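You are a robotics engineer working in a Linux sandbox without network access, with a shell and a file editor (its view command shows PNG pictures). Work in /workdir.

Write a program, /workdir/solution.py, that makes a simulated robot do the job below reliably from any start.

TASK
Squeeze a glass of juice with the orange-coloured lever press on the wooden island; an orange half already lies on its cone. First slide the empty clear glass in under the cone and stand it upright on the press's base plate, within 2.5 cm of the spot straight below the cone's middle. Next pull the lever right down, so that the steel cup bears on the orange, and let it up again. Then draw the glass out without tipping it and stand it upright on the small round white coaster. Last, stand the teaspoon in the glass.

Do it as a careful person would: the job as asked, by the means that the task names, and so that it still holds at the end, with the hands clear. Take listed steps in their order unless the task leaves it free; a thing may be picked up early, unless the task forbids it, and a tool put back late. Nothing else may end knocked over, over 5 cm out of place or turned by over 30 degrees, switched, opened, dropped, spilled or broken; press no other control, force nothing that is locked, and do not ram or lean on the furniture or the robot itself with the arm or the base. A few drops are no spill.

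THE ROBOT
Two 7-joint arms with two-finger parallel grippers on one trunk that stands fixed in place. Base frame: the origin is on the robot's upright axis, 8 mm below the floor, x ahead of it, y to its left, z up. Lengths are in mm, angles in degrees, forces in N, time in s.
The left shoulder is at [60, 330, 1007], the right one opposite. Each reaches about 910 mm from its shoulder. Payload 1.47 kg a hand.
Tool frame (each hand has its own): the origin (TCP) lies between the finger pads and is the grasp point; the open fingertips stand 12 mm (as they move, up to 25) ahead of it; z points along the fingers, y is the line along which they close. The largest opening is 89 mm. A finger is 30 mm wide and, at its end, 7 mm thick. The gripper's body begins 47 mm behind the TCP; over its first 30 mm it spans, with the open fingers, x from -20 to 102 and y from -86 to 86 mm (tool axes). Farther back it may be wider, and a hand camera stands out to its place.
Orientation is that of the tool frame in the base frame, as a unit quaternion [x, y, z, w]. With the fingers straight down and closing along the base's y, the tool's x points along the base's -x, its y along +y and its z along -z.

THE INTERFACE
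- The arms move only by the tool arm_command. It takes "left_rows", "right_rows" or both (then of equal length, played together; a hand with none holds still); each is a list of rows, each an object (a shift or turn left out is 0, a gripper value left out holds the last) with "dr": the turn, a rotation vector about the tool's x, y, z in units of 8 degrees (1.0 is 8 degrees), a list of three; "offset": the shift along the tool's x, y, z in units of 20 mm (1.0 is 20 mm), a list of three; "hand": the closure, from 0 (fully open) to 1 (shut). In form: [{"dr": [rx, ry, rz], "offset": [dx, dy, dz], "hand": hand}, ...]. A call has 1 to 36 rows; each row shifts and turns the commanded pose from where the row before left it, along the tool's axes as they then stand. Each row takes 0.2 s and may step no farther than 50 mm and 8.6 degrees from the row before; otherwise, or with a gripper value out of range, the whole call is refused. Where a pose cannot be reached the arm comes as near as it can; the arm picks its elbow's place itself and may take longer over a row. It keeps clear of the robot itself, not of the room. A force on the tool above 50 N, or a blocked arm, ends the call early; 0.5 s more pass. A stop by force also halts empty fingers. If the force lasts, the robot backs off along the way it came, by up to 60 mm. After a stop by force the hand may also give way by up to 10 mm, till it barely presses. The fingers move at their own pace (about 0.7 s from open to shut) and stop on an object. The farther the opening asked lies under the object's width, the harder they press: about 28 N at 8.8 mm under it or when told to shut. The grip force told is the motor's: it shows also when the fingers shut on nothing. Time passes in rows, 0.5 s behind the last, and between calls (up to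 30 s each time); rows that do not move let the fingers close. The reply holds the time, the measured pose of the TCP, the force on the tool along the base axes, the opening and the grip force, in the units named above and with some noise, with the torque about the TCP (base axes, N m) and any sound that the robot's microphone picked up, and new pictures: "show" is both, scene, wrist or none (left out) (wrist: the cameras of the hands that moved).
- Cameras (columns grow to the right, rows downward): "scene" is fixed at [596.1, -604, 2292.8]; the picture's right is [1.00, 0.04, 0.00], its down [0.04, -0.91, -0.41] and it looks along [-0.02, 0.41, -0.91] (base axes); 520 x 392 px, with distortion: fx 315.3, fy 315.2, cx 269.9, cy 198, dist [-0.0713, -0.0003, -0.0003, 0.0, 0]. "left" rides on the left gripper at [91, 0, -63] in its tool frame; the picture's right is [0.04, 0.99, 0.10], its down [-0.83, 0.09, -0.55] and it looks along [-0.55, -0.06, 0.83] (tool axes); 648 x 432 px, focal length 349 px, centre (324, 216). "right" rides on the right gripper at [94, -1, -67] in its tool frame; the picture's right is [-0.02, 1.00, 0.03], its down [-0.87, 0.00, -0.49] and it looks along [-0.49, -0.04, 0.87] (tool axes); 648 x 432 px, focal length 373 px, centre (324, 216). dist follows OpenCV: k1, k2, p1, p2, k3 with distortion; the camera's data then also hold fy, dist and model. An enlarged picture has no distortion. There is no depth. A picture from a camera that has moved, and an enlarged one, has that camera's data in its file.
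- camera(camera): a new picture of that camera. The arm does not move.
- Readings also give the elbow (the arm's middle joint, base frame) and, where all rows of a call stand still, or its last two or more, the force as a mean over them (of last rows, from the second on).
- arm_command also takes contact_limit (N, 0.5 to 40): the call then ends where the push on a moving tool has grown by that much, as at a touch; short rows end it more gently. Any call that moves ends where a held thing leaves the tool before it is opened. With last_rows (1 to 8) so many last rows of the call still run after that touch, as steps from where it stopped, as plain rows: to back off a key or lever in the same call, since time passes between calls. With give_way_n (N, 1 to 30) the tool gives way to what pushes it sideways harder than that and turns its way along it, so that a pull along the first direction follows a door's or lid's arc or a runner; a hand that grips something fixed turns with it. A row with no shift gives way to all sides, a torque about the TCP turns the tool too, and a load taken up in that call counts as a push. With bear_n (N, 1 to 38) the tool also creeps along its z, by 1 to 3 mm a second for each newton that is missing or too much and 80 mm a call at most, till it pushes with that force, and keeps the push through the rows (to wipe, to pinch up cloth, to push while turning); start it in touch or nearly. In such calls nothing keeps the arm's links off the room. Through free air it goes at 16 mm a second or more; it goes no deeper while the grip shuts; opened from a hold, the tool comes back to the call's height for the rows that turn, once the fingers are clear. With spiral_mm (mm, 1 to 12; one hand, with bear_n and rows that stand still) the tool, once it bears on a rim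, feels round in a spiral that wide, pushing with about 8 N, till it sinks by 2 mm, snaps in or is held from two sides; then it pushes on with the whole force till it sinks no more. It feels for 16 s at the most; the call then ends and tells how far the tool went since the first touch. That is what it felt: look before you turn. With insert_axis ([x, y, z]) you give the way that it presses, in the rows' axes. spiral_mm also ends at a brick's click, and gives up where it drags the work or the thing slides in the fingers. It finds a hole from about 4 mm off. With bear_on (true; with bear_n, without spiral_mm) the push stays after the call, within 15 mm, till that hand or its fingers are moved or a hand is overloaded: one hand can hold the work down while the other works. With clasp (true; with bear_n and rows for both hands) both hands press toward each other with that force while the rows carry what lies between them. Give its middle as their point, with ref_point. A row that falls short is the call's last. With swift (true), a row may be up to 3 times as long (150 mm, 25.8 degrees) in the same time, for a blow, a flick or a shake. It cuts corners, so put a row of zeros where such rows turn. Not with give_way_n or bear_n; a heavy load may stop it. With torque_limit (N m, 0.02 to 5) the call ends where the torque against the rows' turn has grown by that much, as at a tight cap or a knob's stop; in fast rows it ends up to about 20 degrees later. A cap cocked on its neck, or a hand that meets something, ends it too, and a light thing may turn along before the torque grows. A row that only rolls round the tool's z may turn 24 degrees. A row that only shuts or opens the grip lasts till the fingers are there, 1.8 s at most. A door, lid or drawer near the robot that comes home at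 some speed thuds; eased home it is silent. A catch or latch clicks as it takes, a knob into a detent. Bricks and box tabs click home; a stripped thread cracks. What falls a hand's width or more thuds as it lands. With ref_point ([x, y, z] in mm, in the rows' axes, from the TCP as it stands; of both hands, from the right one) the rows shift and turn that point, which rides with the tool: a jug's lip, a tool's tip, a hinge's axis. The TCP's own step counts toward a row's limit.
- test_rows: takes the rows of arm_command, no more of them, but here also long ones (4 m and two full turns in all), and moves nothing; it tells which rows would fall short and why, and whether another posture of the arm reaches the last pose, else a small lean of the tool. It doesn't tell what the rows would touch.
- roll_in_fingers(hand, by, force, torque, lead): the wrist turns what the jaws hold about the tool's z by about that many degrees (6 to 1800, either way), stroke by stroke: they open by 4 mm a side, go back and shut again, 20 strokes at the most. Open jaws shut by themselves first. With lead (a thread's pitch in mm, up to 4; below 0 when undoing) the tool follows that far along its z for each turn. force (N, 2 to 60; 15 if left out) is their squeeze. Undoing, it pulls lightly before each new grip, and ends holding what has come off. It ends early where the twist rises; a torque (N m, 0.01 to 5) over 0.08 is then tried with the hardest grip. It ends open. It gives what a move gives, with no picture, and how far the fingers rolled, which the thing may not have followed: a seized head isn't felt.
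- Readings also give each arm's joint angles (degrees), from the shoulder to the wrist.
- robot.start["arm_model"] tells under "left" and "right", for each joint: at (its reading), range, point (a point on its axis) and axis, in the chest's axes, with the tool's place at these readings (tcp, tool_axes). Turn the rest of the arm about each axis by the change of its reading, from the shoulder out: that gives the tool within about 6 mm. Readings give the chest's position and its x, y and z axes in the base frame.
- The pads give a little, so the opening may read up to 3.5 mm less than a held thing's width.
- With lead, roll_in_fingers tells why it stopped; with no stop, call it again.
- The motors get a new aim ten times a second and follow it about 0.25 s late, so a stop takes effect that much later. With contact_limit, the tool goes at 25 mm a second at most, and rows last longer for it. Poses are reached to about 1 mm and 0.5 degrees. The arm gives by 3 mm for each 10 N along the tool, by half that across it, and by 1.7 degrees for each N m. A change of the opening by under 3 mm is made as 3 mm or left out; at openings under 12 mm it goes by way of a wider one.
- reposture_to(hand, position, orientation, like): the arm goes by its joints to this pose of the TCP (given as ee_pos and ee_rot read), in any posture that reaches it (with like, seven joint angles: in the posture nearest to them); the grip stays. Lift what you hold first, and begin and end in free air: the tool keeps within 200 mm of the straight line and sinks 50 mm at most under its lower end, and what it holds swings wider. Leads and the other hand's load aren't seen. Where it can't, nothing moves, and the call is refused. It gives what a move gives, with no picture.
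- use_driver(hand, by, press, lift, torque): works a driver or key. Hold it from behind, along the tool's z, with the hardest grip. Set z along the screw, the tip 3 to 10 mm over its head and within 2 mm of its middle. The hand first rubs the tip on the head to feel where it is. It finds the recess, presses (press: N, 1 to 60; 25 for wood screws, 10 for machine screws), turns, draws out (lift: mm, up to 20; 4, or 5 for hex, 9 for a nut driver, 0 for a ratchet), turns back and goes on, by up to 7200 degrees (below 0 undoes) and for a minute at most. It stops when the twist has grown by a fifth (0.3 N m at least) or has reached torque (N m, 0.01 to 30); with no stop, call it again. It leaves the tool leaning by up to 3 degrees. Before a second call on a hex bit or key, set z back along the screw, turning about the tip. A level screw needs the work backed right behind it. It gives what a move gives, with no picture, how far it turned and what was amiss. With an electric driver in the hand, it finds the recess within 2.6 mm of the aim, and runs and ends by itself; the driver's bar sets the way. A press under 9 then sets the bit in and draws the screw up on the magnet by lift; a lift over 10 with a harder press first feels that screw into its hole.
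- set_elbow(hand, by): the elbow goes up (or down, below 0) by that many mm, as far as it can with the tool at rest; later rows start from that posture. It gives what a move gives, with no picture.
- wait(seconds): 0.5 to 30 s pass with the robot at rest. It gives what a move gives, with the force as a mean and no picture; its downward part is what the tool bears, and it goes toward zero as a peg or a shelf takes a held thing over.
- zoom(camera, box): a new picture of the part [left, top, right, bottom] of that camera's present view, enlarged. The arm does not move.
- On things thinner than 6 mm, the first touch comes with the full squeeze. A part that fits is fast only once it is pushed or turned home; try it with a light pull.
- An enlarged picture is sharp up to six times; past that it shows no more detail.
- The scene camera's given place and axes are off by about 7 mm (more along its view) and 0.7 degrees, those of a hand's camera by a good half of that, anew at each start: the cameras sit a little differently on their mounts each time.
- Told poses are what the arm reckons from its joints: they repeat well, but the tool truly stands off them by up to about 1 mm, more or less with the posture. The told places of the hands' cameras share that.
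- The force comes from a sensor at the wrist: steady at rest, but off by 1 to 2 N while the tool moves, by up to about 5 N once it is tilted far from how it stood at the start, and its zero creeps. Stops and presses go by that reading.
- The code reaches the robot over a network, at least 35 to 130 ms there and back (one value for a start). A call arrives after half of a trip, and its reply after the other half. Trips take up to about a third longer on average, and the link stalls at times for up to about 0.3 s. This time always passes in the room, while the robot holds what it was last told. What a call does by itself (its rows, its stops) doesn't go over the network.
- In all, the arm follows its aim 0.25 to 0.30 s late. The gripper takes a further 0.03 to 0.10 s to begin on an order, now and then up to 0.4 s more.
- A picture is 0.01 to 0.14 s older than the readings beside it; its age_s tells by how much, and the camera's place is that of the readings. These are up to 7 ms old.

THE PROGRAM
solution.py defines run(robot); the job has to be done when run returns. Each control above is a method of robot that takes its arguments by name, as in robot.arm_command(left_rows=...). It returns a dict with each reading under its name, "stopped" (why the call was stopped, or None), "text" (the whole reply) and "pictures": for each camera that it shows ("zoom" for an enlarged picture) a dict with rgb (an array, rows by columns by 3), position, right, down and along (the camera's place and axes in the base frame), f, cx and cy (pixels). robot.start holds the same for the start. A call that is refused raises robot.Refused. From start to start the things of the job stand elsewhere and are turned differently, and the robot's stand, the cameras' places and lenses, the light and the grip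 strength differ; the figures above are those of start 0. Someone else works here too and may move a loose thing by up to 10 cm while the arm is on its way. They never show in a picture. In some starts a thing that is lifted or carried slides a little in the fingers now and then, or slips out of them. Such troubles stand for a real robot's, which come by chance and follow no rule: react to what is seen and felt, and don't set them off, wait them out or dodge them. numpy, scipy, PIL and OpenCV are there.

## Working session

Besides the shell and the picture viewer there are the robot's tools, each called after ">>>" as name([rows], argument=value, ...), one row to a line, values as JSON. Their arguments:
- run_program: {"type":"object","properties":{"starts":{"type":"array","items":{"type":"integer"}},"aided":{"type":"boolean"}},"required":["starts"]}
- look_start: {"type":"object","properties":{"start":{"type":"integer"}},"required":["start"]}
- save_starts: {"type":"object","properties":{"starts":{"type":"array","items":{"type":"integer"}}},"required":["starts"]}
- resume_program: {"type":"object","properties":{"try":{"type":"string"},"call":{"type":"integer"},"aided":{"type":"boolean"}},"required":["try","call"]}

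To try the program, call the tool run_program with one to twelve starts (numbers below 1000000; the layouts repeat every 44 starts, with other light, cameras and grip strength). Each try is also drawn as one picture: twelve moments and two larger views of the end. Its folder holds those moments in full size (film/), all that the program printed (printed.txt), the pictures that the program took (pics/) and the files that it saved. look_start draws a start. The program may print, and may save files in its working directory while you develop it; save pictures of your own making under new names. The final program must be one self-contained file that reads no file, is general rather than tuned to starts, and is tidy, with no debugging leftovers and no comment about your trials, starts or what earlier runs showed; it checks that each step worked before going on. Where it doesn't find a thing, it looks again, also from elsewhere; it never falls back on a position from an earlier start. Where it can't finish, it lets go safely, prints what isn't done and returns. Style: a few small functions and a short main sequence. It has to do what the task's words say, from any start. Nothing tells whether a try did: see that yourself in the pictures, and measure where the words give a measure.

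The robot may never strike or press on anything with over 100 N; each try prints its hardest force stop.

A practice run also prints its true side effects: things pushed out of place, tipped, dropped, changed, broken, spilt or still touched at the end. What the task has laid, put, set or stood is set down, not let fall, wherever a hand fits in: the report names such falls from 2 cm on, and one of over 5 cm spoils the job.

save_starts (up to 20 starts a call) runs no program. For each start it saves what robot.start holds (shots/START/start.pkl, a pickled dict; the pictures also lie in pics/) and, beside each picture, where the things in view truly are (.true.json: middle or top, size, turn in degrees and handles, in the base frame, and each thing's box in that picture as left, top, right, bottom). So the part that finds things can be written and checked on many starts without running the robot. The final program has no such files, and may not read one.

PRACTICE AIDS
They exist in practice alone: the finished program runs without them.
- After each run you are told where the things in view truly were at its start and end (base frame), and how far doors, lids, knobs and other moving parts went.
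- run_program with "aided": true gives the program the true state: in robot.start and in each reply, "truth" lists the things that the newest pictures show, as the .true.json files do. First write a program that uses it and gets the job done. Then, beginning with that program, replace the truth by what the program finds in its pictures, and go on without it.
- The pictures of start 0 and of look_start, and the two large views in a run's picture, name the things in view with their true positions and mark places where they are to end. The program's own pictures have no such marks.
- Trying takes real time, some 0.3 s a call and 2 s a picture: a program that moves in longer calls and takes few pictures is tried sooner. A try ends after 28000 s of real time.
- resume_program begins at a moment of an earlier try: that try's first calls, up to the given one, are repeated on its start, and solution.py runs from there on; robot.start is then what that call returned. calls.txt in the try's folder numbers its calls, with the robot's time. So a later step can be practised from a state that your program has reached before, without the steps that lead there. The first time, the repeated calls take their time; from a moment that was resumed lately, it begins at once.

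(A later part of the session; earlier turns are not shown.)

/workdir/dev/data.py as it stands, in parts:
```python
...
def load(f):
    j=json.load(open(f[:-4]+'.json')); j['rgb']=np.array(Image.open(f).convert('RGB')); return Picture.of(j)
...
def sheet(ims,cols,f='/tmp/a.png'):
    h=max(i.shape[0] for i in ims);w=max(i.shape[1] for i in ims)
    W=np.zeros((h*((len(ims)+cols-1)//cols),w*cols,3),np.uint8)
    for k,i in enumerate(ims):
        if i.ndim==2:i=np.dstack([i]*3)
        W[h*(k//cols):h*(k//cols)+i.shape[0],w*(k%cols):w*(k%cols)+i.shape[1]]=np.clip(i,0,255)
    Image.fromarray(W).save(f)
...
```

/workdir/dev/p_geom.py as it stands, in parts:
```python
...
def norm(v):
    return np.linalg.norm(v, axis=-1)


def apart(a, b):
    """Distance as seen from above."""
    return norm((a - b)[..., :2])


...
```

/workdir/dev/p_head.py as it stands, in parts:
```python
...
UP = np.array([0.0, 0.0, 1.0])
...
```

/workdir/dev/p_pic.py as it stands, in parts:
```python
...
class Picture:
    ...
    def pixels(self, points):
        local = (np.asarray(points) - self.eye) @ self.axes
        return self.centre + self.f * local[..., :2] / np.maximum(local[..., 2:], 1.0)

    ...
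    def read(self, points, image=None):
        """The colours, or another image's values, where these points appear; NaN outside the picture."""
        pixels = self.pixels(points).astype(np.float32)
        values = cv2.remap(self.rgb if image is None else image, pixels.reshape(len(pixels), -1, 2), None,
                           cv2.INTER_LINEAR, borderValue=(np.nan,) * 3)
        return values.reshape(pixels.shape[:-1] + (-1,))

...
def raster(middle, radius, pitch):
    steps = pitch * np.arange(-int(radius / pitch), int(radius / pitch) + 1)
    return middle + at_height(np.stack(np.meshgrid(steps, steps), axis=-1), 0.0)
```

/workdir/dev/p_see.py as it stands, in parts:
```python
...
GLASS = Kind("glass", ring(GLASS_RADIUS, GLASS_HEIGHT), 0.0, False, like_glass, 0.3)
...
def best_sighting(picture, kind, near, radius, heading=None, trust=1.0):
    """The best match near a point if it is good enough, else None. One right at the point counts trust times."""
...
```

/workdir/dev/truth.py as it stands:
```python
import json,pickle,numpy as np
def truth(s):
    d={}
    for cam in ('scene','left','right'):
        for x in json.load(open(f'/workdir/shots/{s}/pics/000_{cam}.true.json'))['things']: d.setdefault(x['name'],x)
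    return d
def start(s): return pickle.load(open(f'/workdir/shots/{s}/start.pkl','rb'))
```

View /tmp/a.png

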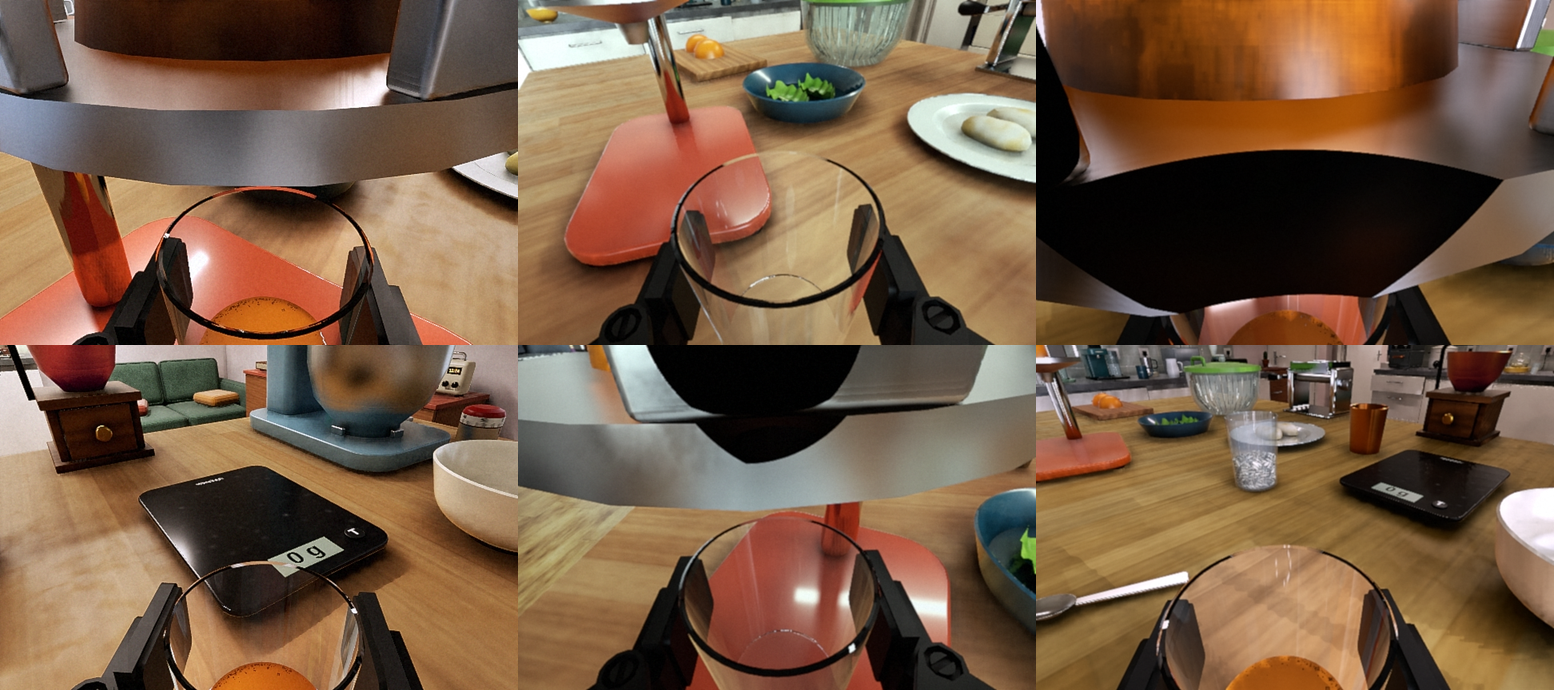

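```bash
cd /workdir && export OMP_NUM_THREADS=1 && cat >> dev/data.py <<'E'
import re
DONE=['014_start6','014_start7']+['015_start%d'%n for n in (8,9,10,11,13)]+['017_start%d'%n for n in (12,14,15,16,17,18,19,20)]
def lastglass(r): return np.array([float(x) for x in re.findall(r'see glass hand \[([^\]]*)\]',open(f'/workdir/runs/{r}/log.txt').read())[-1].split()])
def crop(p,pt,mm,size=200):
    c=p.pixels(pt); h=mm*p.f/norm(pt-p.eye); k=size/(2*h)
    return cv2.warpAffine(p.rgb,np.array([[k,0,size/2-k*c[0]],[0,k,size/2-k*c[1]]]),(size,size),flags=cv2.INTER_CUBIC)
E
python3 - <<'E'
exec(open('/workdir/dev/data.py').read())
A=[];B=[]
for r in DONE:
    g=lastglass(r); P=f'runs/{r}/pics/'
    h=sorted(glob.glob(P+'*_left.png')+glob.glob(P+'*_right.png'))[-1]; z=sorted(glob.glob(P+'*zoom.png'))[-2]
    A.append(crop(load(h),g+55*UP,75)); B.append(crop(load(z),g+55*UP,85))
sheet(A[:8]+B[:8]+A[8:]+[A[0]*0]+B[8:],8)
E
```

```text
(no output)
```

View /tmp/a.png

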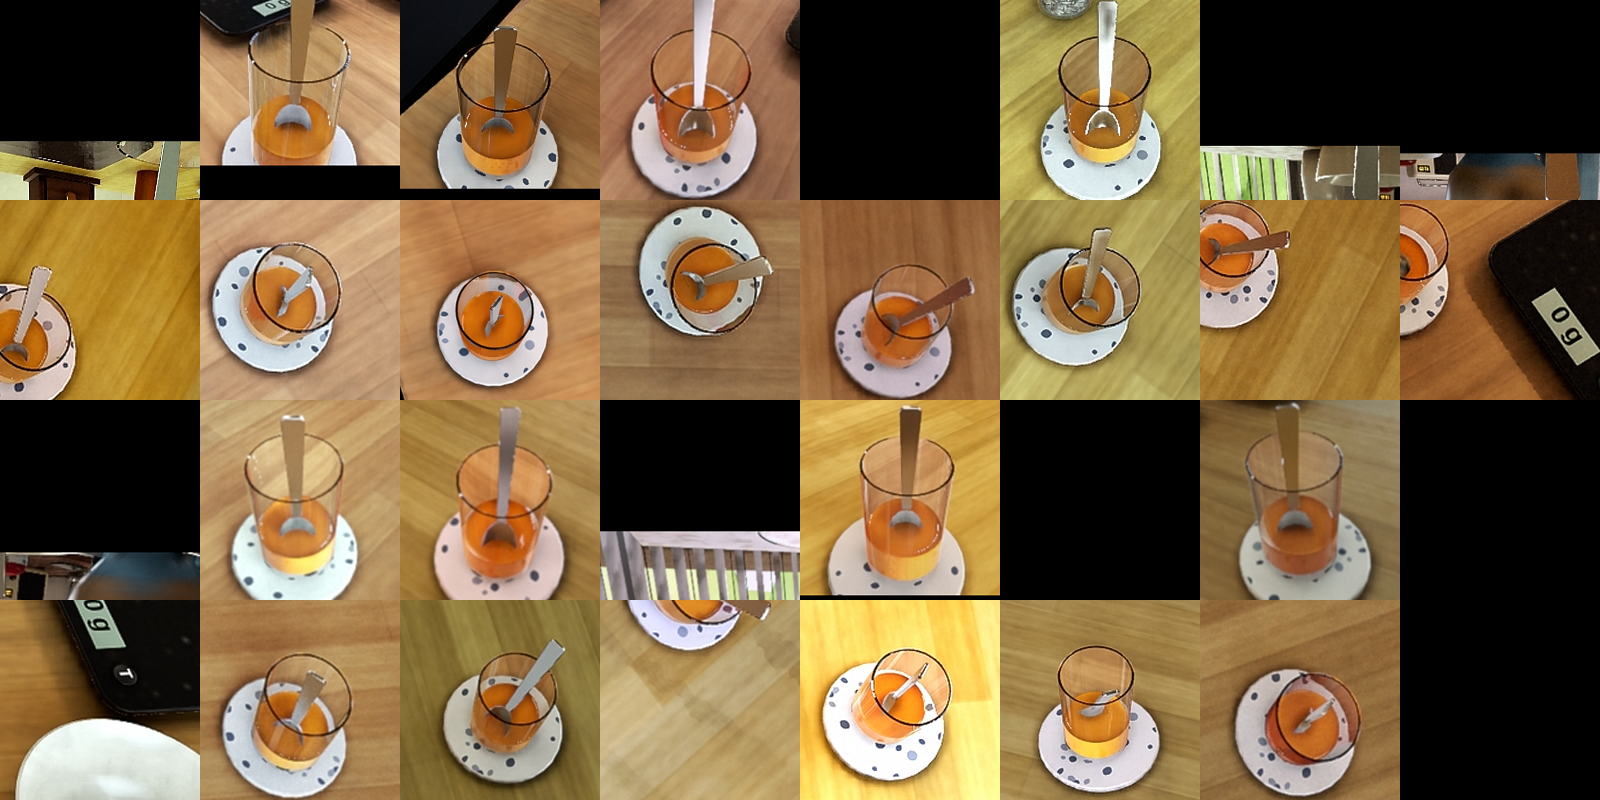

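```bash
cd /workdir && export OMP_NUM_THREADS=1 && cat > dev/t_juice.py <<'E'
exec(open('/workdir/dev/data.py').read())
note=lambda *a:0
ims=[[],[]]
for r in DONE:
    L=open(f'/workdir/runs/{r}/log.txt').read(); P=f'/workdir/runs/{r}/pics/'
    g=np.array([float(x) for x in re.findall(r'see glass scene \[([^\]]*)\]',L)[-1].split()])
    fs=sorted(glob.glob(P+'*scene.png')+glob.glob(P+'*zoom.png')); idx=[i for i,f in enumerate(fs) if 'scene' in f][-2:]
    o=[]
    for k,i in enumerate(idx):
        p=load(fs[i+2]); s=best_sighting(p,GLASS,g,135)
        pts=raster(s.place+26*UP,22,1.0); rgb=p.read(pts); inside=apart(pts,s.place)<21
        sat=(rgb[...,0]-rgb[...,2])/(rgb[...,0]+rgb[...,2]+20); med=np.percentile(sat[inside],75)
        pale=inside&(sat<0.6*med)
        o.append('%.2f %3d %3d'%(med,pale.sum(),ndimage.binary_opening(pale).sum())); ims[k].append(cv2.resize(np.where(ndimage.binary_opening(pale)[...,None],[0,0,255],rgb*(0.5+0.5*inside[...,None])).astype(np.float32),None,fx=2,fy=2))
    print(r,o)
sheet(ims[0]+ims[1],len(DONE))
E
python3 dev/t_juice.py
```

```text
014_start6 ['0.79  22   0', '0.82 351 301']
014_start7 ['0.59  27   5', '0.60 271 246']Traceback (most recent call last):
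  File "/workdir/dev/t_juice.py", line 11, in <module>
    pts=raster(s.place+26*UP,22,1.0); rgb=p.read(pts); inside=apart(pts,s.place)<21
               ^^^^^^^
AttributeError: 'NoneType' object has no attribute 'place'
```

View /tmp/a.png

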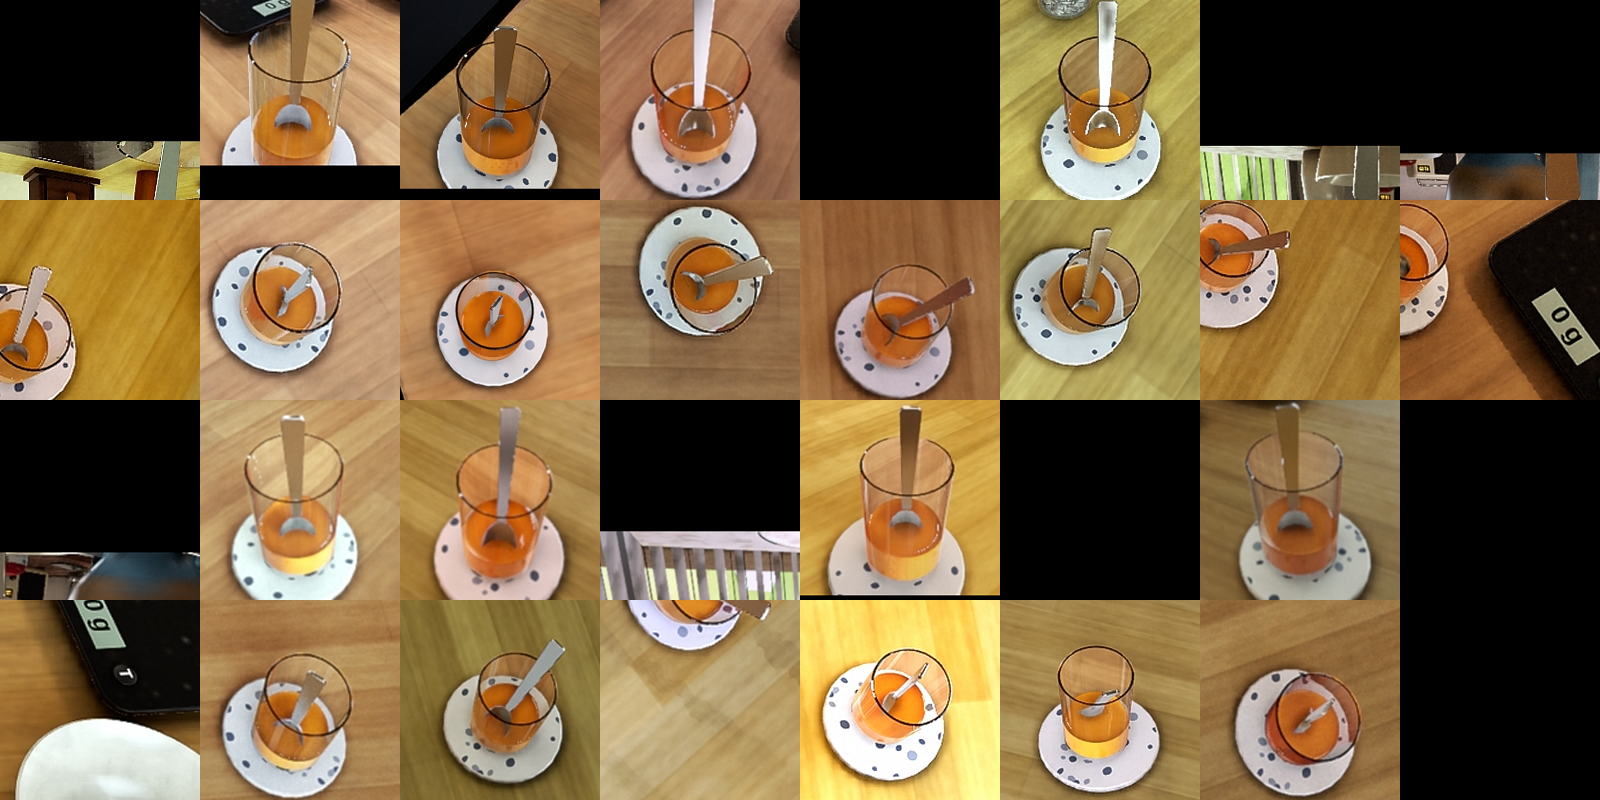

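```bash
cd /workdir && cat build.sh && wc -l dev/*.py && cat dev/p_head.py dev/p_dev.py dev/p_geom.py
```

```text
#!/bin/bash
cd /workdir/dev
if [ "$1" = final ]; then cat p_head.py p_geom.py p_arm.py p_plan.py p_motion.py p_pic.py p_see.py p_cell.py p_job.py | grep -v '#DEV' > ../solution.py
else cat p_head.py p_dev.py p_geom.py p_arm.py p_plan.py p_motion.py p_pic.py p_see.py p_cell.py p_job.py > ../solution.py; fi
python3 -m py_compile ../solution.py && wc -l ../solution.py
   36 dev/base.py
   42 dev/data.py
   33 dev/e1.py
   35 dev/e2.py
   25 dev/e2b.py
   38 dev/e2c.py
   21 dev/e3.py
   50 dev/e4.py
   42 dev/e5.py
    7 dev/ed.py
   37 dev/kin.py
   22 dev/kin0.py
    7 dev/meas.py
   43 dev/offline.py
  137 dev/p_arm.py
  191 dev/p_cell.py
   11 dev/p_dev.py
   96 dev/p_geom.py
   54 dev/p_head.py
  279 dev/p_job.py
  124 dev/p_motion.py
   88 dev/p_pic.py
  168 dev/p_plan.py
  232 dev/p_see.py
   29 dev/t_finger.py
   16 dev/t_juice.py
    6 dev/t_press.py
   13 dev/t_tiles.py
    7 dev/truth.py
 1889 total
"""Squeeze a glass of juice with the lever press, stand it on the coaster and put the teaspoon in."""
from dataclasses import dataclass, replace
from functools import cached_property
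from typing import Callable

import cv2
import numpy as np
from scipy import ndimage
from scipy.spatial.transform import Rotation

UP = np.array([0.0, 0.0, 1.0])
RNG = np.random.default_rng(0)

# The arm's links (mm), each in the frame of the joint before it.
UPPER_ARM = np.array([52.5, 0.0, 293.0])
FOREARM = np.array([-77.5, 0.0, 342.5])
WRIST = np.array([-76.0, 0.0, 246.7])
HALF_TURN = np.diag([-1.0, -1.0, 1.0])
# Balls (x, y, z, radius) that cover the hand without its fingers, the forearm and the upper arm.
HAND_BALLS = np.array([[0, 72, -60, 15], [0, -72, -60, 15], [0, 26, -70, 26], [0, -26, -70, 26],
                       [0, 20, -112, 33], [0, -20, -112, 33], [90, 0, -83, 18], [55, 0, -110, 14],
                       [0, 0, -160, 39], [0, 0, -203, 38], [0, 0, -245, 38], [45, 0, -225, 40]], float)
FOREARM_BALLS = np.array([[-77, 45, 342, 44], [-77, -45, 342, 44], [-77, 40, 270, 44], [-77, -40, 270, 44],
                          [-77, 0, 200, 55], [-77, 0, 130, 55], [-45, 0, 60, 75], [0, 0, 0, 85]], float)
UPPER_ARM_BALLS = np.array([[10, 0, 210, 60], [0, 0, 130, 65], [0, 0, 60, 75], [0, 0, 0, 80]], float)
MAST = ([-100.0, 0.0, 700.0], [-70.0, 0.0, 1550.0])
STRETCHED, PARK_SWING = 36.0, 105.0
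OPEN, PINCH_OPENING, FINGER_TIP = 89.0, 36.0, 24.0
CAMERA_PLACE, CAMERA_DIP = np.array([90.0, 0.0, -65.0]), 30.0
# The silhouette of an open finger in its camera: lines (from, to, outward) in the tool's frame.
FINGER_EDGES = [([16.3, 51, -1], [16.3, 51, 7], [0, 1, 0]), ([16.3, 50, 9], [16.3, 47, 9], [0, 0, 1.4]),
                ([11.3, 44.4, 10], [-8.7, 44.4, 10], [0, -1, 0.5]), ([-14, 44.4, 2], [-14, 44.4, -11], [0, -1, 0])]

# The press, in its own frame: origin on the table below the cone, x along the lever's axle, y to the back.
PLATE_HALF, PLATE_MIDDLE, PLATE_CORNER, PLATE_TOP = np.array([85.0, 125.0]), np.array([0.0, 20.0]), 35.0, 18.0
PIVOT = np.array([32.0, 110.0, 355.0])
LEVER_LENGTH, LEVER_REST, LEVER_FREE, LEVER_TRAVEL = 240.0, 8.4, 68.0, 85.0
LEVER_PUSH = 38.0

GLASS_WIDTHS, SPOON_WIDTHS = (50, 74), (4, 20)
USUAL_TABLE_HEIGHT, CLUTTER_HEIGHT = 900.0, 125.0
MAP_RADIUS, MAP_PITCH = 1300.0, 5.0
MOVED = 135.0
TOO_NEAR = 100.0
ATTEMPTS = 24
COASTER_TOP = 5.5
GLASS_RADIUS, GLASS_HEIGHT, GLASS_FLOOR = 31.3, 86.0, 8.0
# The glass is held this far above its foot and ahead of the TCP, and carried just clear of the plate.
GRIP_HEIGHT, GRIP_AHEAD, CARRY_HEIGHT = 58.0, 4.0, PLATE_TOP + 9.0


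class Trouble(Exception):
    """A step could not be done."""



import time as _time
np.set_printoptions(precision=1, suppress=True, linewidth=170)
_N = [0]
def note(*a):
    with open("log.txt", "a") as f: print(*[round(float(x), 1) if isinstance(x, (float, np.floating)) else x for x in a], file=f)
def draw_map(cell, view, taken):
    im = np.nan_to_num(view.rgb); im[taken & ~ndimage.binary_erosion(taken)] = [0, 255, 255]
    im[np.abs(cell.depth(raster(cell.table * UP, MAP_RADIUS, MAP_PITCH))) < 3] = [255, 0, 255]
    _N[0] += 1; cv2.imwrite("map%d.png" % _N[0], im[::-1, 220:, ::-1].clip(0, 255).astype(np.uint8))

# ---------------------------------------------------------------- geometry

def norm(v):
    return np.linalg.norm(v, axis=-1)


def apart(a, b):
    """Distance as seen from above."""
    return norm((a - b)[..., :2])


def turn(axis, degrees):
    """Rotation matrices about axis 0, 1 or 2."""
    angle = np.radians(degrees)
    i, j = (axis + 1) % 3, (axis + 2) % 3
    m = np.zeros(np.shape(angle) + (3, 3))
    m[..., axis, axis] = 1
    m[..., i, i] = m[..., j, j] = np.cos(angle)
    m[..., j, i] = np.sin(angle)
    m[..., i, j] = -m[..., j, i]
    return m


def transposed(m):
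    return np.swapaxes(m, -1, -2)


def rotated(m, v):
    return np.einsum("...ij,...j->...i", m, v)


def pose_of(position, axes):
    """4 x 4 poses from positions and rotation matrices."""
    m = np.zeros(np.broadcast_shapes(np.shape(position)[:-1], np.shape(axes)[:-2]) + (4, 4))
    m[..., :3, :3], m[..., :3, 3], m[..., 3, 3] = axes, position, 1
    return m


def placed(pose, points):
    """Points given in a pose's frame, in the base frame."""
    return np.asarray(points) @ transposed(pose[..., :3, :3]) + pose[..., None, :3, 3]


def shifted(pose, ahead=0.0, up=0.0):
    """The pose moved along its own z and along the vertical."""
    step = np.asarray(ahead)[..., None] * pose[..., :3, 2] + np.asarray(up)[..., None] * UP
    return pose_of(pose[..., :3, 3] + step, pose[..., :3, :3])


def pointing(heading, dip):
    """Tool axes with the fingers along a compass heading, dipped below level, and the camera on top."""
    return turn(2, heading) @ turn(1, 90.0 + np.asarray(dip)) @ HALF_TURN


def heading_of(v):
    return np.degrees(np.arctan2(v[..., 1], v[..., 0]))


def at_height(xy, z):
    xy = np.asarray(xy)[..., :2]
    return np.concatenate([xy, np.broadcast_to(z, xy.shape[:-1])[..., None]], axis=-1)


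def between(a, b, step=25.0, swing=7.0):
    """Poses along the straight way from a to b, b included."""
    shift = b[..., :3, 3] - a[..., :3, 3]
    spin = Rotation.from_matrix(transposed(a[..., :3, :3]) @ b[..., :3, :3]).as_rotvec()
    count = int(max(np.max(norm(shift)) / step, np.degrees(np.max(norm(spin))) / swing)) + 1
    return [pose_of(a[..., :3, 3] + shift * t, a[..., :3, :3] @ Rotation.from_rotvec(spin * t).as_matrix())
            for t in np.arange(1, count + 1) / count]


def to_rod(points, a, b):
    """Distance of points from the line segment a-b."""
    a, along = np.asarray(a, float), np.subtract(b, a)
    t = np.clip((points - a) @ along / (along @ along), 0, 1)
    return norm(points - a - t[..., None] * along)


def to_slab(sideways, z, low, high):
    """Distance from an upright prism, given the distance from its outline."""
    over = np.maximum(low - z, z - high)
    return np.hypot(np.maximum(sideways, 0), np.maximum(over, 0)) + np.minimum(np.maximum(sideways, over), 0)


def to_plate(xy):
    """Distance from the outline of the press's plate, in the press's frame."""
    d = np.abs(xy - PLATE_MIDDLE) - (PLATE_HALF - PLATE_CORNER)
    return norm(np.maximum(d, 0)) + np.minimum(d.max(axis=-1), 0) - PLATE_CORNER


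def lever_frame(angle):
    """The lever's frame in the press's frame, z along the lever, when it is pulled by this angle."""
    return pose_of(PIVOT, turn(0, LEVER_REST + angle))
```

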